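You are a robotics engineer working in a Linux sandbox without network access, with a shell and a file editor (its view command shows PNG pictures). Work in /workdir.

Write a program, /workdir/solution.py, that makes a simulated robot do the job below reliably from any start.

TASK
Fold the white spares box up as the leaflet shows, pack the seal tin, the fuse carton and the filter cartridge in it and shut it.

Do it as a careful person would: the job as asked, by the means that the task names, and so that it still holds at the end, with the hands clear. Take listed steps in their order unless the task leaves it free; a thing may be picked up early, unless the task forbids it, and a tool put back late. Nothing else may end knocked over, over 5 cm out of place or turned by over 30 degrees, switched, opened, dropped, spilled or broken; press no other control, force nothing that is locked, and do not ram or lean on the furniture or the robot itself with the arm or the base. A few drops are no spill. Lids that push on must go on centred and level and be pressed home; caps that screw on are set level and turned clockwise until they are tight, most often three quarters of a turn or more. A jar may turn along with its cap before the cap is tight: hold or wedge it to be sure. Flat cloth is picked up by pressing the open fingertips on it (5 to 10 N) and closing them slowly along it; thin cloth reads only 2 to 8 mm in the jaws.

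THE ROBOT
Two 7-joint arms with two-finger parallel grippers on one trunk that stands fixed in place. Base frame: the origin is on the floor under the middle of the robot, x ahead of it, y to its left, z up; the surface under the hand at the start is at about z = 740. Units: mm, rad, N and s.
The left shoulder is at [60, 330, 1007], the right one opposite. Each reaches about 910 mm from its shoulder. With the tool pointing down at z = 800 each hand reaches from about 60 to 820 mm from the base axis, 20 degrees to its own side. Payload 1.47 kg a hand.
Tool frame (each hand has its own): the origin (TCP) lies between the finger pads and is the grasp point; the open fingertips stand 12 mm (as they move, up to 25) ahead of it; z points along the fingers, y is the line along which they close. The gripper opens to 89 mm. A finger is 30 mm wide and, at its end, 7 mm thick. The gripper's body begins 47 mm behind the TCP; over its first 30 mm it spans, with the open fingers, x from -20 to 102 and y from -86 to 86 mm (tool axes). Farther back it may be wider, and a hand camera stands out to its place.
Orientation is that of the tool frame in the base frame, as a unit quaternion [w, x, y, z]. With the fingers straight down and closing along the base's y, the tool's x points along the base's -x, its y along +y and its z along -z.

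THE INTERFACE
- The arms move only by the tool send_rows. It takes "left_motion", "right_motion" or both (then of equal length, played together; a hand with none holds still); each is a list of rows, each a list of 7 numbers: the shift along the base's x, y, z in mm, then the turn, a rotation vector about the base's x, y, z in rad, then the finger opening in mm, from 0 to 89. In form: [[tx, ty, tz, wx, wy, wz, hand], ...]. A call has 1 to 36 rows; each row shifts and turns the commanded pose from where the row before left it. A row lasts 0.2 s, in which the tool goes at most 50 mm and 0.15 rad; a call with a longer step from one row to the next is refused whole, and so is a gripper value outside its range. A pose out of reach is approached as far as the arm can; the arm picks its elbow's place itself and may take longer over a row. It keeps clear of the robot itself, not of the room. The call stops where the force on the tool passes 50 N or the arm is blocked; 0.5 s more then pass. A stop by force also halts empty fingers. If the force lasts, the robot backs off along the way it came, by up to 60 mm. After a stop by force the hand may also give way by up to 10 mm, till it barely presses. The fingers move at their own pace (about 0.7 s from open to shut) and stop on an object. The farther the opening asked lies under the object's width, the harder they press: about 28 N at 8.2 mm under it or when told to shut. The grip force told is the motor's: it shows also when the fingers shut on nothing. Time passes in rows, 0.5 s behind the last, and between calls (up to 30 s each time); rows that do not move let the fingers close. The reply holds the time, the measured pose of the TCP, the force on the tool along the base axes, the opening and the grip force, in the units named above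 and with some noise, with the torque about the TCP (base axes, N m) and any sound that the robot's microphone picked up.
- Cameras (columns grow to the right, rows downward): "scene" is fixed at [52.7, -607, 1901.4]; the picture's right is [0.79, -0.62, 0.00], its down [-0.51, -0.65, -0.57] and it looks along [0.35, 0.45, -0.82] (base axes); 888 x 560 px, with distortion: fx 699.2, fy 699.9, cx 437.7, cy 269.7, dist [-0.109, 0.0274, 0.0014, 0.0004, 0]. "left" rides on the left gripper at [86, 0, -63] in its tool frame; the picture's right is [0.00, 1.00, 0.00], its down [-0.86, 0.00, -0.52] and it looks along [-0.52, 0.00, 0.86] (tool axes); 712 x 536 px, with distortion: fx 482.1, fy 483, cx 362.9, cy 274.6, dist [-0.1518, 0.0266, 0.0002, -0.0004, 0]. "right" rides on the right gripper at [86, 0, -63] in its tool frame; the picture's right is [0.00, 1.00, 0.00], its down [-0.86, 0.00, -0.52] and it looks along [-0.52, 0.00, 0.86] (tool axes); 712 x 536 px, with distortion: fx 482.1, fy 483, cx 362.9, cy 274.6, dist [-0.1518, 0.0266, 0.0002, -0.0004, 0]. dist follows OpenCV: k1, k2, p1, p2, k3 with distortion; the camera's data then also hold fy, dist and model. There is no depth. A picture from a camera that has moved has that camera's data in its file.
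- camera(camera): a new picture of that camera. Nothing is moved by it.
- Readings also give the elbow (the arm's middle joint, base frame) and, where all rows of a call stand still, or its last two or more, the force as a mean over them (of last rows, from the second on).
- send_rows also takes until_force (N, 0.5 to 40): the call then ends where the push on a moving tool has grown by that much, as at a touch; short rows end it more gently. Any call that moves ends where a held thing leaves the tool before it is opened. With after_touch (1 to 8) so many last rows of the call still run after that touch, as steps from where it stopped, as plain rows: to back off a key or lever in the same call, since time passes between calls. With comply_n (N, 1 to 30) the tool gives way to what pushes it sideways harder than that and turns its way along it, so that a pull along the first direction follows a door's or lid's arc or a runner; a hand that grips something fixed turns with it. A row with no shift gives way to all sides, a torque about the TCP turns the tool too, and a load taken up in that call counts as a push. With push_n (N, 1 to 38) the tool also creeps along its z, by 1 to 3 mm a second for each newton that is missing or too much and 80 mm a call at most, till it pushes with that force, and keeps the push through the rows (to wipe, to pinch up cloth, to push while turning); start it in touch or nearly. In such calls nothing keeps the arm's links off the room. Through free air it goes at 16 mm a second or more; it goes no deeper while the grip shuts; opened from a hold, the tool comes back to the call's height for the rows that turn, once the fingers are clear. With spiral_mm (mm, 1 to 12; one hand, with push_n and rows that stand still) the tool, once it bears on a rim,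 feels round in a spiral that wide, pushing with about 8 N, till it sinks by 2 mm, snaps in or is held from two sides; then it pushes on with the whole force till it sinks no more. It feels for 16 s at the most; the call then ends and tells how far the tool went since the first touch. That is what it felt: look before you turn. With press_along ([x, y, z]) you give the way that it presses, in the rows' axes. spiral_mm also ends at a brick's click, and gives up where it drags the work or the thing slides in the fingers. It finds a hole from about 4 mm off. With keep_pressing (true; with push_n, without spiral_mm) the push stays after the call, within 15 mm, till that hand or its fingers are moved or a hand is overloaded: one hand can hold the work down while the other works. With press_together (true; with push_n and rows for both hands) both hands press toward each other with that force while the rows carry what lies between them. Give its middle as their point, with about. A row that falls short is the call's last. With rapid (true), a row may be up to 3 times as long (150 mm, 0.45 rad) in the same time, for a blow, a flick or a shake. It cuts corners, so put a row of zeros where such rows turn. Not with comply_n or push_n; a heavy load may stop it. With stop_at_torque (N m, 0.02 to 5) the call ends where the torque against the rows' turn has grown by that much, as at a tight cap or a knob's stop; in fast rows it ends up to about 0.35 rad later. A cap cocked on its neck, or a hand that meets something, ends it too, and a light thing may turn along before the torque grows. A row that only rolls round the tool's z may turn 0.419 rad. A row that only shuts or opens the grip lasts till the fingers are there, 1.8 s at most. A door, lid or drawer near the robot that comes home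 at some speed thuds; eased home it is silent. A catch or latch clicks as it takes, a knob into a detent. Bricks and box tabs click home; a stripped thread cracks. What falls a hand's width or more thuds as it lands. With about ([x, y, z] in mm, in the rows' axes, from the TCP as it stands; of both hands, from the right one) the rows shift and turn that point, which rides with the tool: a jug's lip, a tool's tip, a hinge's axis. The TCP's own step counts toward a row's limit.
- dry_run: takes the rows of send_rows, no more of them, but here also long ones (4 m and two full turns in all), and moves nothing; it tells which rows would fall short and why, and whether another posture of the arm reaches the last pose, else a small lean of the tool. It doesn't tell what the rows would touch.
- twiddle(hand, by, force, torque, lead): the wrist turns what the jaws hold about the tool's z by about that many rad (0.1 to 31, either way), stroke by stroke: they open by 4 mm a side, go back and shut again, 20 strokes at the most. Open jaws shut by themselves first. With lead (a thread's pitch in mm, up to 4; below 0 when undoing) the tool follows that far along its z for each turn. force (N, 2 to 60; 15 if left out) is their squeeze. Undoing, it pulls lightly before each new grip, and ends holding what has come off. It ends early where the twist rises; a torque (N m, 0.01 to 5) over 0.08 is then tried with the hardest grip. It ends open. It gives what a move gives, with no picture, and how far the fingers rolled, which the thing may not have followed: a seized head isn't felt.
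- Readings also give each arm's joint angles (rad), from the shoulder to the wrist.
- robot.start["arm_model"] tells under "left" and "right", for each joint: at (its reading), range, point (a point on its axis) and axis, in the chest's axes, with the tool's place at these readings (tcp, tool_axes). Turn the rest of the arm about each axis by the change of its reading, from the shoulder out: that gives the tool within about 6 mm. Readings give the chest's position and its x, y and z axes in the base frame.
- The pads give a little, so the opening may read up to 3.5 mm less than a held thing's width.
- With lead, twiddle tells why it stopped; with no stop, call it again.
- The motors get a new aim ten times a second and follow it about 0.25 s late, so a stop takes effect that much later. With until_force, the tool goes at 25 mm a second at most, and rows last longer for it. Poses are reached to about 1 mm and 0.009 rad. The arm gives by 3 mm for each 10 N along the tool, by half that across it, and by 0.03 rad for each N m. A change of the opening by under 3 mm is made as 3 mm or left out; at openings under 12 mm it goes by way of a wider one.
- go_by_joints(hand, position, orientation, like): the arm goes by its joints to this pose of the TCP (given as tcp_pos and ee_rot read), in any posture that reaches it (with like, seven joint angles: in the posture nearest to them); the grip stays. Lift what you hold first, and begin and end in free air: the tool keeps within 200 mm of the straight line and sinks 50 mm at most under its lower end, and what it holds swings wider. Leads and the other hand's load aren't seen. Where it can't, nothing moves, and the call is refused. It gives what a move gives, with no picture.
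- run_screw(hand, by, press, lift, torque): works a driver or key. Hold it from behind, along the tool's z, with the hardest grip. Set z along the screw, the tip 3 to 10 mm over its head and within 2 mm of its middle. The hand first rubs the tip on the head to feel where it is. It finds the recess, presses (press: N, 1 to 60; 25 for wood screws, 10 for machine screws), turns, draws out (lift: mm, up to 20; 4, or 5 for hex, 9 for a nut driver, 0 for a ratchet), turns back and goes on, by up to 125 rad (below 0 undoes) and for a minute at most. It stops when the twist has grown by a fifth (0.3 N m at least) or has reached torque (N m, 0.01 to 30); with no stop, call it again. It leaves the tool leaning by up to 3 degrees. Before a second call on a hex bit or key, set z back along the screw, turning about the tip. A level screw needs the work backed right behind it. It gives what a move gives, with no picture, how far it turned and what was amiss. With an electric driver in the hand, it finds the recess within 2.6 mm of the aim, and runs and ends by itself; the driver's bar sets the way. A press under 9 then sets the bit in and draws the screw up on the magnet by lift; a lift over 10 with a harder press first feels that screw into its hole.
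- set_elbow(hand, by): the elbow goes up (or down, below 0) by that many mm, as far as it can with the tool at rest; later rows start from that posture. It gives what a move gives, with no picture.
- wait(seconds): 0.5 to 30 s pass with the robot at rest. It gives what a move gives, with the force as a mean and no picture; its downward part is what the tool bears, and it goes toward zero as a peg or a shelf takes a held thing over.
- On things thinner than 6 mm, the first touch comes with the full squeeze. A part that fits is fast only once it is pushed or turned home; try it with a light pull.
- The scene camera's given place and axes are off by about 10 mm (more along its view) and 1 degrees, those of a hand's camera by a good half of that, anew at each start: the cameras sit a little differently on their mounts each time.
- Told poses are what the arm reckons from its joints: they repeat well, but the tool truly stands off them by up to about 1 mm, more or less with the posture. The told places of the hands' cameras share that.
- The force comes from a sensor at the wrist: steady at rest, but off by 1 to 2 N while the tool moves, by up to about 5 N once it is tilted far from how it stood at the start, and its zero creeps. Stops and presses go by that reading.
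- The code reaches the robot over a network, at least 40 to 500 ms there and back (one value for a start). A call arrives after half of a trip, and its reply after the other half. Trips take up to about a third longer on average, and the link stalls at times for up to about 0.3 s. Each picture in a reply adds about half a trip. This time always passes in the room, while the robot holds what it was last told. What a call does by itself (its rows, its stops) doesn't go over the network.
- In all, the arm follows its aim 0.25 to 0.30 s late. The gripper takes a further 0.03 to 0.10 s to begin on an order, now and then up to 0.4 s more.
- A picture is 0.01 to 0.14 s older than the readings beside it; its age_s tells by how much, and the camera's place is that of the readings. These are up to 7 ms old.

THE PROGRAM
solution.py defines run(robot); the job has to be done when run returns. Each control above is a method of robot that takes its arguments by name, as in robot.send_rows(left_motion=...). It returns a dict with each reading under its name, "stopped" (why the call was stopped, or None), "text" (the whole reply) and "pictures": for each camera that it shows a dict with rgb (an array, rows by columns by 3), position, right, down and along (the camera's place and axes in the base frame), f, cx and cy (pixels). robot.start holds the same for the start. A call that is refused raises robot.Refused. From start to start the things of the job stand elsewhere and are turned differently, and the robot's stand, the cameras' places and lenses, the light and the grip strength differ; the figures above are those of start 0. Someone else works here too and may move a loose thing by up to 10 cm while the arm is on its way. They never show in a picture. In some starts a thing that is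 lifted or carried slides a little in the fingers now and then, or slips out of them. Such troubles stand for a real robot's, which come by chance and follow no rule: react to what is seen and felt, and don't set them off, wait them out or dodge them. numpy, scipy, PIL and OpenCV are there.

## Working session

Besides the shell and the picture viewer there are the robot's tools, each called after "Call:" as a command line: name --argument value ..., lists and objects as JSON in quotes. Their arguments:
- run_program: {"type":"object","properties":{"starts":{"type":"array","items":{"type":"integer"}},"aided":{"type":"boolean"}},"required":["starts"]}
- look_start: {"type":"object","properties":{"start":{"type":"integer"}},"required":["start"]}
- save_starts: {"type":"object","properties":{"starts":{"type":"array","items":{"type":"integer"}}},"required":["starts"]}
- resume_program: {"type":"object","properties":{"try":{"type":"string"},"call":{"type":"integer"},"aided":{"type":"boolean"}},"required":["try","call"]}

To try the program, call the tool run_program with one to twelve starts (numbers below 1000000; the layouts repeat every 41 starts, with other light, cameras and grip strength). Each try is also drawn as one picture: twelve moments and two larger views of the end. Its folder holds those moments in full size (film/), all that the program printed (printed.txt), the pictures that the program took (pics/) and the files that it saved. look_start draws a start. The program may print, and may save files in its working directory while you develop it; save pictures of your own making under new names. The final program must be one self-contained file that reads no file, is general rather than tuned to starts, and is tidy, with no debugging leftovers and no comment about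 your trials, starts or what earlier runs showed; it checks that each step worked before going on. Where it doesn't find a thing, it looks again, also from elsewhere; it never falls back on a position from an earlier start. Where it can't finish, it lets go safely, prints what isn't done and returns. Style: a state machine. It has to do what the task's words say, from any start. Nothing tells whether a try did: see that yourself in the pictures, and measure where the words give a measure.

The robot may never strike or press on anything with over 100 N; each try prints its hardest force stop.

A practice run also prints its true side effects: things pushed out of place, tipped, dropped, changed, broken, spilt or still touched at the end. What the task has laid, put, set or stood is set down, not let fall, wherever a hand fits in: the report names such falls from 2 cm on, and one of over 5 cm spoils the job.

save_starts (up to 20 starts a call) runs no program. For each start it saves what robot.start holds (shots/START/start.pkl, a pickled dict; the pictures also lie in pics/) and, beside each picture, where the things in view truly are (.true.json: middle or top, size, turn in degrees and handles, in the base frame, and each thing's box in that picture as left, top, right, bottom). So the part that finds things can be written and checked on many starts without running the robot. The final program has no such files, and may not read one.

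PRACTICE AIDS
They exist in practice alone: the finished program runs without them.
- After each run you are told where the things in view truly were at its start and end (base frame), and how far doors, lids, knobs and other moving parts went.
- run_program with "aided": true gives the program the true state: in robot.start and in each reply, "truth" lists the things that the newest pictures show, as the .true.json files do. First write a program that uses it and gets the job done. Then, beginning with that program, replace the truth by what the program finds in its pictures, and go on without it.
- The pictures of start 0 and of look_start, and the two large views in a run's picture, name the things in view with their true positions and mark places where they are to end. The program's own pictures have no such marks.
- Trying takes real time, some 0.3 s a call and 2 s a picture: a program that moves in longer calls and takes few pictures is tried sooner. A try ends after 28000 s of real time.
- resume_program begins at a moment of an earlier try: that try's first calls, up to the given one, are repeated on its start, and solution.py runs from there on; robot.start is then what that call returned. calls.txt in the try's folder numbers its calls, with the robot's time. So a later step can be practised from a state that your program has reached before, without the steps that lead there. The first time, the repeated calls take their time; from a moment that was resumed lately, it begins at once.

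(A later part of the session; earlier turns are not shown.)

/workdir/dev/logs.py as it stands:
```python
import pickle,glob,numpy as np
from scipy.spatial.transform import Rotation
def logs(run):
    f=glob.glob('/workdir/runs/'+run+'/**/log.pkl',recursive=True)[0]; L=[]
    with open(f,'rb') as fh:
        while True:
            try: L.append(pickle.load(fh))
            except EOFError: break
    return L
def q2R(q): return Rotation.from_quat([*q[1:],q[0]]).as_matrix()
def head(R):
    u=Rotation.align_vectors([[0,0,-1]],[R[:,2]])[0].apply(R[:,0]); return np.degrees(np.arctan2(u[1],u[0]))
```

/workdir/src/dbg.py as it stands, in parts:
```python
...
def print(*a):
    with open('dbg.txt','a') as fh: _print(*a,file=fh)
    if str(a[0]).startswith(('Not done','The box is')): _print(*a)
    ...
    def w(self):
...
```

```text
truly, at the start (base frame, mm): white spares box middle [507.0, 108.0, 741.0], turned -108.0 degrees; seal tin middle [595.0, -245.0, 750.0], turned -118.0 degrees; white spares box inside top [508.0, 108.0, 743.0], turned -108.0 degrees; fuse carton middle [344.0, -96.0, 750.0], turned 85.0 degrees; filter cartridge middle [460.0, -141.0, 750.0], turned -129.0 degrees; white spares box front wall middle [419.0, 137.0, 741.0], turned to -0.0 degrees (shut 90.0, open 0.0); white spares box left front ear middle [452.0, 239.0, 741.0], turned to -0.0 degrees (shut 90.0, open 0.0); white spares box wall top middle [391.0, 146.0, 741.0], turned to -0.0 degrees (shut 90.0, open 0.0); white spares box left side middle [540.0, 210.0, 741.0], turned to -0.0 degrees (shut 90.0, open 0.0); white spares box inner wall middle [364.0, 155.0, 741.0], turned to -0.0 degrees (shut 90.0, open 0.0); white spares box back wall middle [594.0, 80.0, 741.0], turned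 to -0.0 degrees (shut 90.0, open 0.0); white spares box right front ear middle [385.0, 35.0, 741.0], turned to -0.0 degrees (shut 90.0, open 0.0); white spares box right side middle [473.0, 6.0, 741.0], turned to -0.0 degrees (shut 90.0, open 0.0); white spares box left back ear middle [627.0, 182.0, 741.0], turned to 0.0 degrees (shut 90.0, open 0.0); worn seal middle [472.0, 338.0, 745.0], turned 90.0 degrees; worn seal middle [562.0, 338.0, 745.0], turned 90.0 degrees
truly, at the end (base frame, mm): white spares box middle [467.0, -19.0, 741.0], turned 0.0 degrees; knurled piston nut middle [542.0, 463.0, 872.0], turned -90.0 degrees; follower plate middle [542.0, 463.0, 858.0], turned 90.0 degrees; new seal middle [542.0, 463.0, 847.0], turned 90.0 degrees; guide ring middle [542.0, 463.0, 834.0], turned 90.0 degrees; new seal middle [542.0, 463.0, 820.0], turned 90.0 degrees; worn seal middle [472.0, 338.0, 745.0], turned 90.0 degrees; grease tub middle [282.0, -570.0, 764.0], turned -90.0 degrees; worn seal middle [562.0, 338.0, 745.0], turned 90.0 degrees; care caddy middle [462.0, -695.0, 750.0], turned -90.0 degrees; scrap tray middle [542.0, 603.0, 754.0], turned -90.0 degrees
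truly, parts that move: white spares box front wall turns from 90 (shut) to 0 (open) degrees: -0 at the start, -0.1 to 90.6 on the way, 89.5 at the end; white spares box left front ear turns from 90 (shut) to 0 (open) degrees: -0 at the start, -23 to 155.1 on the way, 89.6 at the end; white spares box wall top turns from 90 (shut) to 0 (open) degrees: -0 at the start, -0 to 84.3 on the way, 81.8 at the end; white spares box left side turns from 90 (shut) to 0 (open) degrees: -0 at the start, -0 to 145.5 on the way, 89.2 at the end; white spares box inner wall turns from 90 (shut) to 0 (open) degrees: -0 at the start, -0 to 122.9 on the way, 97.6 at the end; white spares box back wall turns from 90 (shut) to 0 (open) degrees: -0 at the start, -0.4 to 90.5 on the way, 87.5 at the end; white spares box right front ear turns from 90 (shut) to 0 (open) degrees: -0 at the start, -23 to 152.9 on the way, 89.6 at the end; white spares box right side turns from 90 (shut) to 0 (open) degrees: -0 at the start, -0.1 to 145.4 on the way, 89.4 at the end
The box is folded, packed and shut.

start 948: the program ran to its end; ended at 675 s after 334 calls; force stops 0; side effects: none; picture: runs/111_start948/film.png
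truly, at the start (base frame, mm): white spares box middle [455.0, 99.0, 741.0], turned -98.0 degrees; seal tin middle [652.0, -258.0, 750.0], turned 94.0 degrees; white spares box inside top [457.0, 99.0, 743.0], turned -98.0 degrees; fuse carton middle [421.0, -93.0, 750.0], turned 115.0 degrees; filter cartridge middle [389.0, -227.0, 750.0], turned 43.0 degrees; white spares box left side middle [470.0, 205.0, 741.0], turned to -0.0 degrees (shut 90.0, open 0.0); white spares box left front ear middle [378.0, 217.0, 741.0], turned to -0.0 degrees (shut 90.0, open 0.0); white spares box front wall middle [364.0, 111.0, 741.0], turned to -0.0 degrees (shut 90.0, open 0.0); white spares box wall top middle [335.0, 115.0, 741.0], turned to -0.0 degrees (shut 90.0, open 0.0); white spares box left back ear middle [561.0, 193.0, 741.0], turned to 0.0 degrees (shut 90.0, open 0.0); white spares box inner wall middle [307.0, 119.0, 741.0], turned to -0.0 degrees (shut 90.0, open 0.0); white spares box back wall middle [547.0, 87.0, 741.0], turned to -0.0 degrees (shut 90.0, open 0.0); white spares box right side middle [441.0, -7.0, 741.0], turned to -0.0 degrees (shut 90.0, open 0.0); worn seal middle [472.0, 338.0, 745.0], turned 90.0 degrees; white spares box right front ear middle [349.0, 5.0, 741.0], turned to -0.0 degrees (shut 90.0, open 0.0); white spares box right back ear middle [532.0, -19.0, 741.0], turned to 0.0 degrees (shut 90.0, open 0.0)
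truly, at the end (base frame, mm): white spares box middle [467.0, -20.0, 741.0], turned 0.0 degrees; knurled piston nut middle [542.0, 463.0, 872.0], turned -90.0 degrees; follower plate middle [542.0, 463.0, 858.0], turned 90.0 degrees; new seal middle [542.0, 463.0, 847.0], turned 90.0 degrees; guide ring middle [542.0, 463.0, 834.0], turned 90.0 degrees; new seal middle [542.0, 463.0, 820.0], turned 90.0 degrees; worn seal middle [472.0, 338.0, 745.0], turned 90.0 degrees; grease tub middle [282.0, -570.0, 764.0], turned -90.0 degrees; worn seal middle [562.0, 338.0, 745.0], turned 90.0 degrees; care caddy middle [462.0, -695.0, 750.0], turned -90.0 degrees; scrap tray middle [542.0, 603.0, 754.0], turned -90.0 degrees
truly, parts that move: white spares box left side turns from 90 (shut) to 0 (open) degrees: -0 at the start, -0 to 146.2 on the way, 89.3 at the end; white spares box left front ear turns from 90 (shut) to 0 (open) degrees: -0 at the start, -25 to 154.9 on the way, 89.6 at the end; white spares box front wall turns from 90 (shut) to 0 (open) degrees: -0 at the start, -0.1 to 90.5 on the way, 89.4 at the end; white spares box wall top turns from 90 (shut) to 0 (open) degrees: -0 at the start, -0 to 97.8 on the way, 89.4 at the end; white spares box left back ear turns from 90 (shut) to 0 (open) degrees: 0 at the start, -24.9 to 162.5 on the way, 89.4 at the end; white spares box inner wall turns from 90 (shut) to 0 (open) degrees: -0 at the start, -0 to 110.4 on the way, 89.8 at the end; white spares box back wall turns from 90 (shut) to 0 (open) degrees: -0 at the start, -0.5 to 90.5 on the way, 87.6 at the end; white spares box right side turns from 90 (shut) to 0 (open) degrees: -0 at the start, -0.1 to 145.2 on the way, 90.1 at the end
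The box is folded, packed and shut.

start 949: the program ran to its end; ended at 666 s after 346 calls; force stops 0; side effects: none; picture: runs/111_start949/film.png
truly, at the start (base frame, mm): white spares box middle [564.0, 133.0, 741.0], turned -105.0 degrees; seal tin middle [361.0, -179.0, 750.0], turned 114.0 degrees; white spares box inside top [566.0, 132.0, 743.0], turned -105.0 degrees; fuse carton middle [483.0, -184.0, 750.0], turned -169.0 degrees; filter cartridge middle [531.0, -260.0, 750.0], turned 1.0 degrees; white spares box inner wall middle [419.0, 171.0, 741.0], turned to -0.0 degrees (shut 90.0, open 0.0); white spares box wall top middle [447.0, 163.0, 741.0], turned to -0.0 degrees (shut 90.0, open 0.0); white spares box front wall middle [475.0, 156.0, 741.0], turned to -0.0 degrees (shut 90.0, open 0.0); white spares box left front ear middle [501.0, 260.0, 741.0], turned to -0.0 degrees (shut 90.0, open 0.0); white spares box right front ear middle [447.0, 53.0, 741.0], turned to -0.0 degrees (shut 90.0, open 0.0); worn seal middle [472.0, 338.0, 745.0], turned 90.0 degrees; white spares box left side middle [591.0, 236.0, 741.0], turned to -0.0 degrees (shut 90.0, open 0.0); white spares box right side middle [537.0, 29.0, 741.0], turned to -0.0 degrees (shut 90.0, open 0.0); box leaflet middle [810.0, -277.0, 873.0], turned -87.0 degrees; knurled piston nut middle [542.0, 463.0, 872.0], turned -90.0 degrees; worn seal middle [562.0, 338.0, 745.0], turned 90.0 degrees
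truly, at the end (base frame, mm): white spares box middle [466.0, -16.0, 741.0], turned 0.0 degrees; knurled piston nut middle [542.0, 463.0, 872.0], turned -90.0 degrees; follower plate middle [542.0, 463.0, 858.0], turned 90.0 degrees; new seal middle [542.0, 463.0, 847.0], turned 90.0 degrees; guide ring middle [542.0, 463.0, 834.0], turned 90.0 degrees; new seal middle [542.0, 463.0, 820.0], turned 90.0 degrees; worn seal middle [472.0, 338.0, 745.0], turned 90.0 degrees; grease tub middle [282.0, -570.0, 764.0], turned -90.0 degrees; worn seal middle [562.0, 338.0, 745.0], turned 90.0 degrees; care caddy middle [462.0, -695.0, 750.0], turned -90.0 degrees; scrap tray middle [542.0, 603.0, 754.0], turned -90.0 degrees
truly, parts that move: white spares box inner wall turns from 90 (shut) to 0 (open) degrees: -0 at the start, -0 to 110.1 on the way, 91.6 at the end; white spares box wall top turns from 90 (shut) to 0 (open) degrees: -0 at the start, -0 to 97.8 on the way, 87.6 at the end; white spares box front wall turns from 90 (shut) to 0 (open) degrees: -0 at the start, -0.1 to 90.5 on the way, 89.4 at the end; white spares box left front ear turns from 90 (shut) to 0 (open) degrees: -0 at the start, -23.8 to 155.2 on the way, 89.6 at the end; white spares box right front ear turns from 90 (shut) to 0 (open) degrees: -0 at the start, -24.3 to 154.4 on the way, 89.6 at the end; white spares box left side turns from 90 (shut) to 0 (open) degrees: -0 at the start, -0 to 145.7 on the way, 89.6 at the end; white spares box right side turns from 90 (shut) to 0 (open) degrees: -0 at the start, -0.1 to 145.9 on the way, 89.7 at the end; white spares box back wall turns from 90 (shut) to 0 (open) degrees: -0 at the start, -0.4 to 90.5 on the way, 87.5 at the end
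The box is folded, packed and shut.

start 951: the program ran to its end; ended at 667 s after 358 calls; force stops 0; side effects: none; picture: runs/111_start951/film.png
truly, at the start (base frame, mm): white spares box middle [552.0, 152.0, 741.0], turned -106.0 degrees; seal tin middle [343.0, 33.0, 750.0], turned 160.0 degrees; white spares box inside top [553.0, 152.0, 743.0], turned -106.0 degrees; fuse carton middle [537.0, -150.0, 750.0], turned -18.0 degrees; filter cartridge middle [439.0, -26.0, 750.0], turned 116.0 degrees; white spares box left front ear middle [492.0, 280.0, 741.0], turned to -0.0 degrees (shut 90.0, open 0.0); white spares box wall top middle [435.0, 185.0, 741.0], turned to -0.0 degrees (shut 90.0, open 0.0); white spares box front wall middle [463.0, 177.0, 741.0], turned to -0.0 degrees (shut 90.0, open 0.0); white spares box inner wall middle [408.0, 193.0, 741.0], turned to -0.0 degrees (shut 90.0, open 0.0); white spares box left side middle [581.0, 255.0, 741.0], turned to -0.0 degrees (shut 90.0, open 0.0); worn seal middle [512.0, 388.0, 745.0], turned 90.0 degrees; worn seal middle [422.0, 388.0, 745.0], turned 90.0 degrees; white spares box right front ear middle [434.0, 74.0, 741.0], turned to -0.0 degrees (shut 90.0, open 0.0); white spares box left back ear middle [669.0, 230.0, 741.0], turned to 0.0 degrees (shut 90.0, open 0.0); white spares box right side middle [523.0, 49.0, 741.0], turned to -0.0 degrees (shut 90.0, open 0.0); white spares box back wall middle [640.0, 127.0, 741.0], turned to -0.0 degrees (shut 90.0, open 0.0)
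truly, at the end (base frame, mm): white spares box middle [457.0, 19.0, 741.0], turned -1.0 degrees; worn seal middle [422.0, 388.0, 745.0], turned 90.0 degrees; grease tub middle [232.0, -520.0, 764.0], turned -90.0 degrees; worn seal middle [512.0, 388.0, 745.0], turned 90.0 degrees; care caddy middle [412.0, -645.0, 750.0], turned -90.0 degrees; oil bottle middle [232.0, -668.0, 785.0], turned -90.0 degrees
truly, parts that move: white spares box left front ear turns from 90 (shut) to 0 (open) degrees: -0 at the start, -26.9 to 151.3 on the way, 89.6 at the end; white spares box wall top turns from 90 (shut) to 0 (open) degrees: -0 at the start, -0 to 88 on the way, 84.4 at the end; white spares box front wall turns from 90 (shut) to 0 (open) degrees: -0 at the start, -0.1 to 90.6 on the way, 89.5 at the end; white spares box inner wall turns from 90 (shut) to 0 (open) degrees: -0 at the start, -0 to 124.6 on the way, 94.8 at the end; white spares box left side turns from 90 (shut) to 0 (open) degrees: -0 at the start, -0 to 146.8 on the way, 89.2 at the end; white spares box right front ear turns from 90 (shut) to 0 (open) degrees: -0 at the start, -23.3 to 154.9 on the way, 89.6 at the end; white spares box left back ear turns from 90 (shut) to 0 (open) degrees: 0 at the start, -26.8 to 162 on the way, 89.5 at the end; white spares box right side turns from 90 (shut) to 0 (open) degrees: -0 at the start, -0.1 to 145.6 on the way, 89.4 at the end
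The box is folded, packed and shut.

start 952: the program ran to its end; ended at 670 s after 363 calls; force stops 0; side effects: none; picture: runs/111_start952/film.png
truly, at the start (base frame, mm): white spares box middle [577.0, -41.0, 741.0], turned -44.0 degrees; seal tin middle [455.0, -256.0, 750.0], turned -28.0 degrees; white spares box inside top [578.0, -40.0, 743.0], turned -44.0 degrees; fuse carton middle [724.0, -211.0, 750.0], turned -118.0 degrees; filter cartridge middle [690.0, -294.0, 750.0], turned 34.0 degrees; white spares box left side middle [500.0, 34.0, 741.0], turned to -0.0 degrees (shut 90.0, open 0.0); white spares box left front ear middle [436.0, -32.0, 741.0], turned to -0.0 degrees (shut 90.0, open 0.0); white spares box left back ear middle [565.0, 99.0, 741.0], turned to 0.0 degrees (shut 90.0, open 0.0); white spares box right front ear middle [589.0, -182.0, 741.0], turned to -0.0 degrees (shut 90.0, open 0.0); white spares box inner wall middle [472.0, -148.0, 741.0], turned to -0.0 degrees (shut 90.0, open 0.0); white spares box front wall middle [512.0, -107.0, 741.0], turned to -0.0 degrees (shut 90.0, open 0.0); white spares box back wall middle [642.0, 25.0, 741.0], turned to -0.0 degrees (shut 90.0, open 0.0); white spares box wall top middle [492.0, -128.0, 741.0], turned to -0.0 degrees (shut 90.0, open 0.0); white spares box left lid wing middle [636.0, 156.0, 741.0], turned to 0.0 degrees (shut 90.0, open 0.0); worn seal middle [522.0, 288.0, 745.0], turned 90.0 degrees; white spares box right side middle [653.0, -116.0, 741.0], turned to -0.0 degrees (shut 90.0, open 0.0)
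truly, at the end (base frame, mm): white spares box middle [510.0, -69.0, 741.0], turned 0.0 degrees; white spares box inside top [510.0, -67.0, 743.0], turned 0.0 degrees; knurled piston nut middle [592.0, 413.0, 872.0], turned -90.0 degrees; follower plate middle [592.0, 413.0, 858.0], turned 90.0 degrees; new seal middle [592.0, 413.0, 847.0], turned 90.0 degrees; guide ring middle [592.0, 413.0, 834.0], turned 90.0 degrees; new seal middle [592.0, 413.0, 820.0], turned 90.0 degrees; grease tub middle [332.0, -620.0, 764.0], turned -90.0 degrees; worn seal middle [522.0, 288.0, 745.0], turned 90.0 degrees; scrap tray middle [592.0, 553.0, 754.0], turned -90.0 degrees
truly, parts that move: white spares box left side turns from 90 (shut) to 0 (open) degrees: -0 at the start, -0.1 to 146.1 on the way, 89.2 at the end; white spares box left front ear turns from 90 (shut) to 0 (open) degrees: -0 at the start, -24.6 to 155.9 on the way, 89.6 at the end; white spares box left back ear turns from 90 (shut) to 0 (open) degrees: 0 at the start, -24.6 to 163.6 on the way, 89.4 at the end; white spares box right front ear turns from 90 (shut) to 0 (open) degrees: -0 at the start, -22.2 to 154.6 on the way, 89.6 at the end; white spares box inner wall turns from 90 (shut) to 0 (open) degrees: -0 at the start, -0 to 132.7 on the way, 93.9 at the end; white spares box front wall turns from 90 (shut) to 0 (open) degrees: -0 at the start, -0.1 to 90.7 on the way, 89.5 at the end; white spares box back wall turns from 90 (shut) to 0 (open) degrees: -0 at the start, -0.6 to 90.5 on the way, 87.5 at the end; white spares box wall top turns from 90 (shut) to 0 (open) degrees: -0 at the start, -0 to 89.3 on the way, 85.9 at the end
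The box is folded, packed and shut.

start 953: the program ran to its end; ended at 643 s after 351 calls; force stops 0; side effects: none; picture: runs/111_start953/film.png
truly, at the start (base frame, mm): white spares box middle [529.0, 168.0, 741.0], turned -106.0 degrees; seal tin middle [564.0, -178.0, 750.0], turned 144.0 degrees; white spares box inside top [530.0, 167.0, 743.0], turned -106.0 degrees; fuse carton middle [544.0, -95.0, 750.0], turned -138.0 degrees; filter cartridge middle [660.0, -138.0, 750.0], turned 131.0 degrees; white spares box front wall middle [440.0, 193.0, 741.0], turned to -0.0 degrees (shut 90.0, open 0.0); white spares box left front ear middle [469.0, 296.0, 741.0], turned to -0.0 degrees (shut 90.0, open 0.0); white spares box wall top middle [412.0, 201.0, 741.0], turned to -0.0 degrees (shut 90.0, open 0.0); white spares box inner wall middle [385.0, 209.0, 741.0], turned to -0.0 degrees (shut 90.0, open 0.0); white spares box left side middle [558.0, 271.0, 741.0], turned to -0.0 degrees (shut 90.0, open 0.0); worn seal middle [472.0, 388.0, 745.0], turned 90.0 degrees; white spares box right front ear middle [411.0, 90.0, 741.0], turned to -0.0 degrees (shut 90.0, open 0.0); worn seal middle [562.0, 388.0, 745.0], turned 90.0 degrees; white spares box right side middle [499.0, 65.0, 741.0], turned to -0.0 degrees (shut 90.0, open 0.0); white spares box back wall middle [617.0, 143.0, 741.0], turned to -0.0 degrees (shut 90.0, open 0.0); white spares box left back ear middle [646.0, 246.0, 741.0], turned to 0.0 degrees (shut 90.0, open 0.0)
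truly, at the end (base frame, mm): white spares box middle [467.0, 22.0, 741.0], turned 1.0 degrees; knurled piston nut middle [542.0, 513.0, 872.0], turned -90.0 degrees; follower plate middle [542.0, 512.0, 858.0], turned 90.0 degrees; new seal middle [542.0, 512.0, 847.0], turned 90.0 degrees; guide ring middle [542.0, 512.0, 834.0], turned 90.0 degrees; new seal middle [542.0, 512.0, 820.0], turned 90.0 degrees; grease tub middle [282.0, -520.0, 764.0], turned -90.0 degrees; worn seal middle [472.0, 388.0, 745.0], turned 90.0 degrees; worn seal middle [562.0, 388.0, 745.0], turned 90.0 degrees; care caddy middle [462.0, -645.0, 750.0], turned -90.0 degrees; oil bottle middle [282.0, -668.0, 785.0], turned -90.0 degrees
truly, parts that move: white spares box front wall turns from 90 (shut) to 0 (open) degrees: -0 at the start, -0.1 to 90.5 on the way, 89.4 at the end; white spares box left front ear turns from 90 (shut) to 0 (open) degrees: -0 at the start, -26.1 to 153.3 on the way, 89.6 at the end; white spares box wall top turns from 90 (shut) to 0 (open) degrees: -0 at the start, -0 to 97.3 on the way, 89.8 at the end; white spares box inner wall turns from 90 (shut) to 0 (open) degrees: -0 at the start, -0 to 110 on the way, 89.4 at the end; white spares box left side turns from 90 (shut) to 0 (open) degrees: -0 at the start, -0 to 146.6 on the way, 89.3 at the end; white spares box right front ear turns from 90 (shut) to 0 (open) degrees: -0 at the start, -21 to 155.6 on the way, 89.6 at the end; white spares box right side turns from 90 (shut) to 0 (open) degrees: -0 at the start, -0.1 to 144.7 on the way, 90.2 at the end; white spares box back wall turns from 90 (shut) to 0 (open) degrees: -0 at the start, -0.6 to 90.5 on the way, 87.5 at the end
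The box is folded, packed and shut.

start 954: the program ran to its end; ended at 669 s after 334 calls; force stops 0; side effects: none; picture: runs/111_start954/film.png
truly, at the start (base frame, mm): white spares box middle [446.0, 20.0, 741.0], turned -85.0 degrees; seal tin middle [605.0, -186.0, 750.0], turned -36.0 degrees; white spares box inside top [447.0, 20.0, 743.0], turned -85.0 degrees; fuse carton middle [450.0, -268.0, 750.0], turned -65.0 degrees; filter cartridge middle [529.0, -254.0, 750.0], turned 173.0 degrees; white spares box back wall middle [538.0, 28.0, 741.0], turned to -0.0 degrees (shut 90.0, open 0.0); white spares box left side middle [437.0, 127.0, 741.0], turned to -0.0 degrees (shut 90.0, open 0.0); white spares box left back ear middle [528.0, 135.0, 741.0], turned to 0.0 degrees (shut 90.0, open 0.0); white spares box front wall middle [354.0, 12.0, 741.0], turned to -0.0 degrees (shut 90.0, open 0.0); white spares box right side middle [455.0, -87.0, 741.0], turned to -0.0 degrees (shut 90.0, open 0.0); white spares box left front ear middle [344.0, 119.0, 741.0], turned to -0.0 degrees (shut 90.0, open 0.0); white spares box wall top middle [325.0, 10.0, 741.0], turned to -0.0 degrees (shut 90.0, open 0.0); white spares box right back ear middle [546.0, -79.0, 741.0], turned to 0.0 degrees (shut 90.0, open 0.0); white spares box lid middle [624.0, 36.0, 741.0], turned to -0.0 degrees (shut 90.0, open 0.0); white spares box inner wall middle [297.0, 7.0, 741.0], turned to -0.0 degrees (shut 90.0, open 0.0); white spares box right front ear middle [363.0, -94.0, 741.0], turned to -0.0 degrees (shut 90.0, open 0.0)
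truly, at the end (base frame, mm): white spares box middle [510.0, -68.0, 741.0], turned 0.0 degrees; white spares box inside top [510.0, -67.0, 743.0], turned 0.0 degrees; knurled piston nut middle [592.0, 413.0, 872.0], turned -90.0 degrees; guide ring middle [592.0, 413.0, 834.0], turned 90.0 degrees; new seal middle [592.0, 413.0, 820.0], turned 90.0 degrees; grease tub middle [332.0, -620.0, 764.0], turned -90.0 degrees; scrap tray middle [592.0, 553.0, 754.0], turned -90.0 degrees
truly, parts that move: white spares box back wall turns from 90 (shut) to 0 (open) degrees: -0 at the start, -0.4 to 90.5 on the way, 87.5 at the end; white spares box left side turns from 90 (shut) to 0 (open) degrees: -0 at the start, -0 to 145.6 on the way, 89.3 at the end; white spares box left back ear turns from 90 (shut) to 0 (open) degrees: 0 at the start, -23.3 to 163.9 on the way, 89.4 at the end; white spares box front wall turns from 90 (shut) to 0 (open) degrees: -0 at the start, -0.1 to 90.6 on the way, 89.4 at the end; white spares box right side turns from 90 (shut) to 0 (open) degrees: -0 at the start, -0 to 146 on the way, 89.8 at the end; white spares box left front ear turns from 90 (shut) to 0 (open) degrees: -0 at the start, -23.4 to 156 on the way, 89.6 at the end; white spares box wall top turns from 90 (shut) to 0 (open) degrees: -0 at the start, -0.1 to 98.2 on the way, 89.7 at the end; white spares box right back ear turns from 90 (shut) to 0 (open) degrees: 0 at the start, -24.4 to 161.7 on the way, 89.5 at the end
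The box is folded, packed and shut.

start 955: the program ran to its end; ended at 741 s after 353 calls; force stops 0; side effects: none; picture: runs/111_start955/film.png
truly, at the start (base frame, mm): white spares box middle [483.0, 100.0, 741.0], turned -107.0 degrees; seal tin middle [299.0, -30.0, 750.0], turned -173.0 degrees; white spares box inside top [484.0, 99.0, 743.0], turned -107.0 degrees; fuse carton middle [394.0, -212.0, 750.0], turned -146.0 degrees; filter cartridge middle [386.0, -126.0, 750.0], turned 119.0 degrees; white spares box front wall middle [394.0, 127.0, 741.0], turned to -0.0 degrees (shut 90.0, open 0.0); white spares box wall top middle [367.0, 136.0, 741.0], turned to -0.0 degrees (shut 90.0, open 0.0); white spares box left side middle [515.0, 202.0, 741.0], turned to -0.0 degrees (shut 90.0, open 0.0); white spares box right side middle [450.0, -3.0, 741.0], turned to -0.0 degrees (shut 90.0, open 0.0); white spares box inner wall middle [340.0, 144.0, 741.0], turned to -0.0 degrees (shut 90.0, open 0.0); white spares box left front ear middle [426.0, 229.0, 741.0], turned to -0.0 degrees (shut 90.0, open 0.0); white spares box right front ear middle [362.0, 25.0, 741.0], turned to -0.0 degrees (shut 90.0, open 0.0); white spares box back wall middle [571.0, 72.0, 741.0], turned to -0.0 degrees (shut 90.0, open 0.0); white spares box left back ear middle [602.0, 174.0, 741.0], turned to 0.0 degrees (shut 90.0, open 0.0); white spares box right back ear middle [538.0, -30.0, 741.0], turned to 0.0 degrees (shut 90.0, open 0.0); box leaflet middle [700.0, -293.0, 873.0], turned -91.0 degrees
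truly, at the end (base frame, mm): white spares box middle [451.0, -20.0, 741.0], turned 0.0 degrees; knurled piston nut middle [442.0, 463.0, 872.0], turned -90.0 degrees; follower plate middle [442.0, 463.0, 858.0], turned 90.0 degrees; worn seal middle [462.0, 338.0, 745.0], turned 90.0 degrees; grease tub middle [182.0, -570.0, 764.0], turned -90.0 degrees; care caddy middle [362.0, -695.0, 750.0], turned -90.0 degrees; piston leaflet middle [721.0, 463.0, 873.0], turned -90.0 degrees
truly, parts that move: white spares box front wall turns from 90 (shut) to 0 (open) degrees: -0 at the start, -0.1 to 90.5 on the way, 89.4 at the end; white spares box wall top turns from 90 (shut) to 0 (open) degrees: -0 at the start, -0 to 98.5 on the way, 90 at the end; white spares box left side turns from 90 (shut) to 0 (open) degrees: -0 at the start, -0 to 146.3 on the way, 89.3 at the end; white spares box right side turns from 90 (shut) to 0 (open) degrees: -0 at the start, -0 to 146.4 on the way, 90 at the end; white spares box inner wall turns from 90 (shut) to 0 (open) degrees: -0 at the start, -0 to 110.2 on the way, 89.2 at the end; white spares box left front ear turns from 90 (shut) to 0 (open) degrees: -0 at the start, -25.4 to 155.6 on the way, 89.6 at the end; white spares box right front ear turns from 90 (shut) to 0 (open) degrees: -0 at the start, -25.5 to 155.1 on the way, 89.6 at the end; white spares box back wall turns from 90 (shut) to 0 (open) degrees: -0 at the start, -0.5 to 90.5 on the way, 87.5 at the end
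The box is folded, packed and shut.

start 957: the program ran to its end; ended at 586 s after 314 calls; force stops 0; side effects: none; picture: runs/111_start957/film.png
truly, at the start (base frame, mm): white spares box middle [530.0, 95.0, 741.0], turned -65.0 degrees; seal tin middle [486.0, -126.0, 750.0], turned 81.0 degrees; white spares box inside top [532.0, 95.0, 743.0], turned -65.0 degrees; fuse carton middle [680.0, -90.0, 750.0], turned -43.0 degrees; filter cartridge middle [630.0, -275.0, 750.0], turned 164.0 degrees; white spares box left front ear middle [401.0, 152.0, 741.0], turned to -0.0 degrees (shut 90.0, open 0.0); white spares box left side middle [485.0, 192.0, 741.0], turned to -0.0 degrees (shut 90.0, open 0.0); white spares box front wall middle [447.0, 55.0, 741.0], turned to -0.0 degrees (shut 90.0, open 0.0); white spares box wall top middle [421.0, 43.0, 741.0], turned to -0.0 degrees (shut 90.0, open 0.0); white spares box inner wall middle [395.0, 31.0, 741.0], turned to -0.0 degrees (shut 90.0, open 0.0); white spares box left back ear middle [568.0, 230.0, 741.0], turned to 0.0 degrees (shut 90.0, open 0.0); white spares box back wall middle [614.0, 134.0, 741.0], turned to -0.0 degrees (shut 90.0, open 0.0); white spares box right front ear middle [492.0, -42.0, 741.0], turned to -0.0 degrees (shut 90.0, open 0.0); worn seal middle [572.0, 338.0, 745.0], turned 90.0 degrees; white spares box right side middle [576.0, -2.0, 741.0], turned to -0.0 degrees (shut 90.0, open 0.0); white spares box left lid wing middle [654.0, 259.0, 741.0], turned to 0.0 degrees (shut 90.0, open 0.0)
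truly, at the end (base frame, mm): white spares box middle [556.0, -25.0, 741.0], turned -1.0 degrees; knurled piston nut middle [642.0, 463.0, 872.0], turned -90.0 degrees; follower plate middle [642.0, 463.0, 858.0], turned 90.0 degrees; grease tub middle [382.0, -570.0, 764.0], turned -90.0 degrees; new seal middle [642.0, 463.0, 847.0], turned 90.0 degrees; guide ring middle [642.0, 463.0, 834.0], turned 90.0 degrees; new seal middle [642.0, 463.0, 820.0], turned 90.0 degrees; worn seal middle [572.0, 338.0, 745.0], turned 90.0 degrees
truly, parts that move: white spares box left front ear turns from 90 (shut) to 0 (open) degrees: -0 at the start, -25.9 to 154.6 on the way, 89.6 at the end; white spares box left side turns from 90 (shut) to 0 (open) degrees: -0 at the start, -0 to 146.4 on the way, 89.2 at the end; white spares box front wall turns from 90 (shut) to 0 (open) degrees: -0 at the start, -0.1 to 90.5 on the way, 89.5 at the end; white spares box wall top turns from 90 (shut) to 0 (open) degrees: -0 at the start, -0 to 84.9 on the way, 83.5 at the end; white spares box inner wall turns from 90 (shut) to 0 (open) degrees: -0 at the start, -0.1 to 110.3 on the way, 96.1 at the end; white spares box left back ear turns from 90 (shut) to 0 (open) degrees: 0 at the start, -25.8 to 163.2 on the way, 89.6 at the end; white spares box back wall turns from 90 (shut) to 0 (open) degrees: -0 at the start, -0.5 to 90.5 on the way, 87.5 at the end; white spares box right front ear turns from 90 (shut) to 0 (open) degrees: -0 at the start, -21.6 to 155.9 on the way, 89.6 at the end
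The box is folded, packed and shut.
```

```bash
cd /workdir; grep -H "Trouble\|STOP\|TILT" runs/111_*/dbg.txt | cut -c1-200; cat > dev/ends.py <<'E'
# dev/ends.py NNN : the last known true state of each aided run
import sys,glob; sys.path.insert(0,'/workdir/dev')
from logs import *
for d in sorted(glob.glob('/workdir/runs/%s_*'%sys.argv[1])):
    run=d.split('/')[-1]; T={}
    for n,name,kw,r in logs(run):
        for t in r.get('truth',[]): T[t['name']]=t
    b=T['white spares box']; R=Rotation.from_euler('z',b['yaw']+90,degrees=True).as_matrix()
    s=' '.join('%s=%.0f'%(''.join(w[0] for w in n.split()[3:]).upper(),t['now']) for n,t in sorted(T.items()) if 'now' in t and n.startswith('white'))
    print(run,s,*['%s(%s)'%(n[:4],','.join('%.0f'%v for v in (np.array(T[n]['centre'])-b['centre'])@R)) for n in('seal tin','fuse carton','filter cartridge')])
E
python dev/ends.py 111; cat dev/seq.sh; dev/seq.sh 111
```

```text
runs/111_start944/dbg.txt:Trouble in inspect_lid: it found no way there; nothing moved
runs/111_start946/dbg.txt:Trouble in inspect_tray: the box is not where it was left
runs/111_start946/dbg.txt:Trouble in inspect_tray: the box is not where it was left
runs/111_start949/dbg.txt:Trouble in pack: the seal tin is not between the fingers
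runs/111_start952/dbg.txt:Trouble in pack: the fuse carton is not between the fingers
runs/111_start953/dbg.txt:Trouble in pack: the fuse carton is not between the fingers
111_start944 BW=88 FW=89 IW=89 LBE=89 LFE=90 LLW=97 LS=89 L=93 LF=87 RBE=90 RFE=90 RLW=98 RS=90 WT=90 seal(-9,33,12) fuse(39,-2,12) filt(-14,-36,12)
111_start945 BW=88 FW=90 IW=92 LBE=89 LFE=90 LLW=98 LS=89 L=92 LF=87 RBE=89 RFE=90 RLW=98 RS=90 WT=87 seal(-13,33,12) fuse(36,0,12) filt(-15,-37,12)
111_start946 BW=88 FW=89 IW=90 LBE=89 LFE=90 LLW=98 LS=89 L=92 LF=87 RBE=89 RFE=90 RLW=99 RS=90 WT=89 seal(-11,33,12) fuse(37,1,12) filt(-11,-35,12)
111_start947 BW=88 FW=90 IW=98 LBE=90 LFE=90 LLW=98 LS=89 L=92 LF=87 RBE=89 RFE=90 RLW=98 RS=89 WT=82 seal(-13,34,12) fuse(36,1,12) filt(-13,-35,12)
111_start948 BW=88 FW=89 IW=90 LBE=89 LFE=90 LLW=97 LS=89 L=92 LF=87 RBE=90 RFE=90 RLW=99 RS=90 WT=89 seal(-15,33,12) fuse(34,-2,12) filt(-16,-39,12)
111_start949 BW=88 FW=89 IW=92 LBE=89 LFE=90 LLW=98 LS=90 L=92 LF=87 RBE=89 RFE=90 RLW=98 RS=90 WT=88 seal(-13,33,12) fuse(40,2,12) filt(-12,-35,12)
111_start951 BW=88 FW=90 IW=95 LBE=90 LFE=90 LLW=97 LS=89 L=92 LF=87 RBE=89 RFE=90 RLW=97 RS=89 WT=84 seal(-12,32,12) fuse(38,-2,12) filt(-12,-37,12)
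111_start952 BW=88 FW=90 IW=94 LBE=89 LFE=90 LLW=97 LS=89 L=92 LF=87 RBE=89 RFE=90 RLW=97 RS=89 WT=86 seal(-14,33,12) fuse(38,0,12) filt(-16,-36,12)
111_start953 BW=88 FW=89 IW=89 LBE=89 LFE=90 LLW=97 LS=89 L=92 LF=87 RBE=90 RFE=90 RLW=98 RS=90 WT=90 seal(-13,32,12) fuse(34,-6,12) filt(-16,-37,12)
111_start954 BW=88 FW=89 IW=90 LBE=89 LFE=90 LLW=97 LS=89 L=92 LF=87 RBE=90 RFE=90 RLW=98 RS=90 WT=90 seal(-16,36,12) fuse(32,1,12) filt(-18,-36,12)
111_start955 BW=88 FW=89 IW=89 LBE=89 LFE=90 LLW=97 LS=89 L=92 LF=87 RBE=90 RFE=90 RLW=99 RS=90 WT=90 seal(-13,35,12) fuse(39,1,12) filt(-14,-35,12)
111_start957 BW=88 FW=90 IW=96 LBE=90 LFE=90 LLW=97 LS=89 L=92 LF=87 RBE=89 RFE=90 RLW=99 RS=90 WT=84 seal(-12,32,12) fuse(36,-0,12) filt(-14,-38,12)
#!/bin/bash
# dev/seq.sh NNN : short list of states per start, and troubles
for d in /workdir/runs/$1_*; do echo -n "$(basename $d): "; grep -vE '^(plan|inspect|   heard)' $d/dbg.txt | awk '{printf "%s ", $1}' | sed 's/raise_sides fold_ears raise_front roll_front/FOLD/; s/pack pack pack pack/PACK/; s/turn_tray crease raise_lid close_lid tuck_lid/SHUT/'; echo; grep -E '^Trouble|STOP' $d/dbg.txt | cut -c1-150; done
111_start944: survey drag FOLD PACK turn_tray crease Trouble raise_lid close_lid tuck_lid The 
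Trouble in inspect_lid: it found no way there; nothing moved
111_start945: survey drag drag FOLD PACK SHUT The 
111_start946: survey make_room make_room drag Trouble drag Trouble drag drag drag FOLD PACK SHUT The 
Trouble in inspect_tray: the box is not where it was left
Trouble in inspect_tray: the box is not where it was left
111_start947: survey drag drag FOLD PACK SHUT The 
111_start948: survey drag drag FOLD PACK SHUT The 
111_start949: survey drag drag FOLD pack Trouble PACK pack SHUT The 
Trouble in pack: the seal tin is not between the fingers
111_start951: survey make_room make_room drag drag FOLD PACK SHUT The 
111_start952: survey drag drag raise_sides fold_ears raise_front pull roll_front pack pack Trouble pack pack pack SHUT The 
Trouble in pack: the fuse carton is not between the fingers
111_start953: survey drag drag FOLD pack pack Trouble pack pack pack SHUT The 
Trouble in pack: the fuse carton is not between the fingers
111_start954: survey drag drag FOLD PACK SHUT The 
111_start955: survey make_room drag drag FOLD PACK SHUT The 
111_start957: survey drag FOLD PACK SHUT The 
```

```bash
cd /workdir && for n in 101 102 105 107; do python dev/ends.py $n; done | grep -o "WT=[0-9]*" | sort | uniq -c; for s in 947 948 957; do echo == $s; a=$(grep "^fold_ears" runs/111_start$s/dbg.txt | head -1 | grep -o "#[0-9]*" | tr -d '#'); b=$(grep "^roll_front" runs/111_start$s/dbg.txt | head -1 | grep -o "#[0-9]*" | tr -d '#'); python dev/log.py 111_start$s $a $b | grep "WT=\|IW=\|click" | cut -c1-170; done
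```

```text
      1 WT=
      1 WT=35
      1 WT=78
      2 WT=80
      1 WT=81
      2 WT=82
      4 WT=83
      1 WT=84
      1 WT=85
      4 WT=86
      3 WT=87
      4 WT=88
      4 WT=89
      5 WT=90
      8 WT=91
      6 WT=92
== 947
143 t267 lift_flap.roll_up |r -135,1,43 f=-11,-3,6 w47.5   | IW=25 WT=19
144 t269 fold_flap.fold_over |r -155,0,7 f=-0,0,-0 w45.2   | IW=7 WT=4
145 t273 fold_flap.fold_over |r -94,-0,44 f=-3,-0,1 w30.4   | FW=41 IW=12 WT=15 @508,100,-2
146 t275 raise_front.raise_front_wall |r -100,1,11 f=-6,-1,5 w66.3   | FW=7 IW=32 WT=30
147 t277 raise_front.raise_front_wall |r -100,1,5 f=-5,-1,5 w66.3   | IW=38 WT=31
148 t278 raise_front_wall.shift |r -90,1,5 f=-4,0,4 w65.7   | FW=2 IW=51 WT=32
149 t279 bear_on.shift |r -89,1,4 f=-7,-1,4 w66.3   | FW=1 IW=52 RS=77
150 t280 bear_on.shift |r -89,1,4 f=-9,-2,4 w66.7   | WT=33
151 t283 raise_front_wall.roll_up |r -70,1,47 f=-3,1,0 w65.7   | FW=47 IW=26 WT=19
152 t285 raise_front_wall.fold_over |r -100,1,11 f=-3,-0,3 w65.3   | FW=9 IW=36 WT=21
153 t289 raise_front_wall.fold_over |r -39,0,57 f=-3,0,0 w65.3   | FW=85 IW=26 LFE=88 LS=76 RFE=88 RS=75 WT=16
154 t291 raise_front.raise_front_wall |r -96,-0,111 f=0,-0,0 w64.7   | FW=40 IW=25 LFE=81 RFE=80
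155 t292 travel.release |l 31,-1,12 f=-0,-0,0 w0.0   | FW=39 WT=15 @505,101,-2
168 t318 roll_front.roll_inner_wall |r -49,-24,54 f=-2,0,2 w63.4   | FW=90 IW=46 LFE=90 RFE=90 WT=31
169 t320 roll_front.roll_inner_wall |r -53,-24,20 f=-1,0,4 w30.7   | IW=98 LBE=84 RBE=83 RS=92 WT=49 @506,101,-2
170 t325 roll_front.roll_inner_wall |r -63,-24,10 f=-2,-0,-0 w9.6   | FW=91 IW=123 LBE=86 RBE=85 WT=56 @507,99,-2 TILT1
171 t326 roll_front.press_tabs |l 68,-0,90 f=0,-0,0 w88.8   | FW=90 IW=121 LBE=84 RBE=84 WT=58 @508,99,-2
172 t330 roll_front.press_tabs |l -63,52,69 f=0,-0,0 w0.0   | IW=120 WT=59
173 t332 press_tabs.press |l -62,51,65 f=-10,1,29 w0.0   | IW=119 WT=61 @508,98,-3
174 t333 press_tabs.press |l -62,52,65 f=2,-2,21 w0.0   | IW=118 WT=62 TILT1
176 t336 press_tabs.shift |r -62,-24,10 f=1,0,-0 w9.6   | IW=116 WT=63 TILT1
177 t339 press_tabs.shift |r -63,-24,9 f=-0,-0,-0 w16.5   | IW=108 LS=88 RS=88 WT=70
178 t340 press_tabs.press |l -62,52,64 f=-5,-0,38 w0.0   | IW=109 WT=69
180 t343 press_tabs.shift |r -62,-24,10 f=0,1,-0 w9.6   | IW=107 WT=73
181 t345 press_tabs.shift |r -62,-24,10 f=-0,-0,-0 w17.2  click, click | IW=96 LS=89 RS=89 WT=84
183 t348 press_tabs.release |l -68,51,76 f=-0,0,0 w0.0   | IW=95 @503,99,-2
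== 948
142 t276 lift_flap.roll_up |r -135,0,45 f=-9,-3,4 w46.4   | IW=23 WT=22 @498,101,-1
143 t278 fold_flap.fold_over |r -154,-0,7 f=0,0,-0 w44.8   | IW=6 WT=5
144 t282 fold_flap.fold_over |r -95,2,45 f=-4,0,1 w30.0   | FW=11 IW=22 WT=75
145 t284 raise_front.raise_front_wall |r -97,0,9 f=-2,0,1 w65.6   | FW=1 IW=14 WT=56
146 t286 raise_front.raise_front_wall |r -98,1,5 f=-2,-0,3 w65.6   | IW=15 WT=57
147 t287 raise_front_wall.shift |r -89,1,4 f=-2,1,2 w65.2   | IW=18 WT=66
148 t289 bear_on.shift |r -87,0,4 f=-4,1,2 w66.0   | WT=68
149 t290 bear_on.shift |r -86,0,4 f=-8,-1,3 w66.8   | WT=69
150 t293 raise_front_wall.roll_up |r -69,1,46 f=-5,-0,1 w66.0   | FW=46 IW=10 WT=38
152 t299 raise_front_wall.fold_over |r -38,1,57 f=-3,1,0 w65.6   | FW=85 LFE=89 LS=76 RFE=89 RS=76 WT=35
167 t330 roll_front.roll_inner_wall |r -50,-26,54 f=-2,-0,0 w61.2   | FW=90 IW=15 LBE=83 LFE=90 RFE=90 WT=59 @496,102,-1
168 t332 roll_front.roll_inner_wall |r -53,-25,22 f=-1,-0,5 w31.6   | FW=89 IW=44 RBE=85 WT=98
169 t336 roll_front.roll_inner_wall |r -64,-26,12 f=-1,1,1 w9.6   | FW=90 IW=110 LBE=84 RBE=86 WT=70
176 t350 press_tabs.shift |r -63,-26,12 f=0,0,-0 w17.2   | IW=107 WT=72
177 t351 press_tabs.press |l -62,52,63 f=-2,0,36 w0.0  click, click | IW=90 LS=89 RS=89 WT=90
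178 t354 press_tabs.shift |r -63,-26,11 f=2,0,-0 w9.6   | WT=91
179 t355 press_tabs.shift |r -63,-26,11 f=-0,0,-0 w17.2   | IW=88
== 957
125 t229 lift_flap.roll_up |r -151,1,11 f=-1,1,-0 w45.1 STOP  | FW=3 IW=2 WT=2
126 t231 lift_flap.roll_up |r -132,1,46 f=-11,-3,8 w46.8   | IW=33 WT=19
127 t233 fold_flap.fold_over |r -154,0,7 f=-0,0,-0 w44.9   | IW=12 WT=5
128 t237 fold_flap.fold_over |r -94,1,45 f=-5,1,1 w30.0   | FW=14 IW=34 WT=69
129 t239 raise_front.raise_front_wall |r -96,0,9 f=-1,-0,0 w65.5   | FW=3 IW=24 WT=50
130 t240 raise_front.raise_front_wall |r -97,1,3 f=-2,0,3 w65.5   | IW=26 WT=52
131 t242 raise_front_wall.shift |r -90,1,4 f=-4,-0,4 w66.0   | IW=28 WT=58
133 t246 raise_front_wall.roll_up |r -70,1,47 f=-5,1,0 w66.0   | FW=48 IW=16 WT=34
134 t248 raise_front_wall.fold_over |r -97,0,10 f=-1,1,0 w65.3   | FW=18 IW=18 RBE=84 WT=37
135 t252 raise_front_wall.fold_over |r -37,1,57 f=-4,1,0 w66.0   | FW=89 IW=16 LFE=95 LS=75 RFE=95 RS=75 WT=30
150 t281 roll_front.roll_inner_wall |r -49,-25,54 f=-2,1,1 w62.9   | FW=90 IW=24 LFE=90 RFE=90 WT=52 @549,110,7
151 t284 roll_front.roll_inner_wall |r -53,-25,21 f=-1,0,1 w30.7 STOP  | FW=89 IW=77 LBE=84 LS=91 RBE=84 RS=91 WT=70 @550,111,7
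153 t288 roll_front.roll_inner_wall |r -62,-24,10 f=1,1,0 w9.1   | FW=90 IW=110 LBE=86 LS=91 RBE=87 RS=91 @552,110,7 TILT1
157 t296 press_tabs.press |l -59,53,65 f=1,-2,23 w0.0   | WT=71
158 t298 press_tabs.press |l -59,52,65 f=-3,2,28 w0.0   | IW=109
160 t302 press_tabs.shift |r -62,-24,10 f=-1,1,0 w17.3  click, click | IW=95 LBE=83 LS=89 RS=89 WT=84
161 t304 roll_front.press_tabs |r -63,-25,75 f=-1,0,0 w32.4   | IW=94 WT=85
```

```bash
cd /workdir && for s in 949 952 953; do echo == $s; b=$(grep -B1 "^Trouble in pack" runs/111_start$s/dbg.txt | head -1 | grep -o "#[0-9]*" | tr -d '#'); python dev/log.py 111_start$s $((b-6)) $((b+1)) | cut -c1-170; done
```

```text
== 949
184 t355 take.travel |l -2,223,357 f=1,1,0 w88.7 |r -135,-274,81 f=-0,0,0 w75.7   | 
186 t357 pack.take |r -138,-277,30 f=0,0,0 w62.4   | tin@402,-210,10
187 t359 take.lower |r -138,-277,9 f=-0,0,0 w62.4   | 
188 t360 take.shift |r -138,-277,6 f=-0,0,-0 w41.1   | 
189 t361 let_go.shift |l -2,222,357 f=0,0,0 w88.7   | 
== 952
218 t398 take.travel |l 3,223,358 f=-1,-1,-0 w88.7 |r 214,-276,80 f=-0,1,-0 w79.6   | 
220 t400 pack.take |r 213,-280,30 f=0,0,-0 w67.7   | cart@655,-170,10
221 t401 take.lower |r 213,-281,9 f=0,1,-0 w67.7   | cart@648,-165,10
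222 t403 take.shift |r 213,-280,5 f=0,1,-0 w46.2   | 
223 t404 let_go.shift |l 3,223,358 f=-1,-1,-0 w88.7   | 
== 953
201 t372 take.travel |l 2,222,357 f=-0,0,0 w88.9 |r 51,-225,81 f=0,0,-0 w80.0   | 
204 t374 pack.take |r 50,-225,29 f=0,0,0 w67.9   | cart@598,-92,10
205 t375 take.lower |r 50,-225,9 f=0,0,-0 w67.9   | cart@602,-92,10
206 t377 take.shift |r 50,-225,5 f=0,0,-0 w46.8   | 
207 t378 let_go.shift |l 1,222,357 f=-0,0,0 w88.9   | 
```

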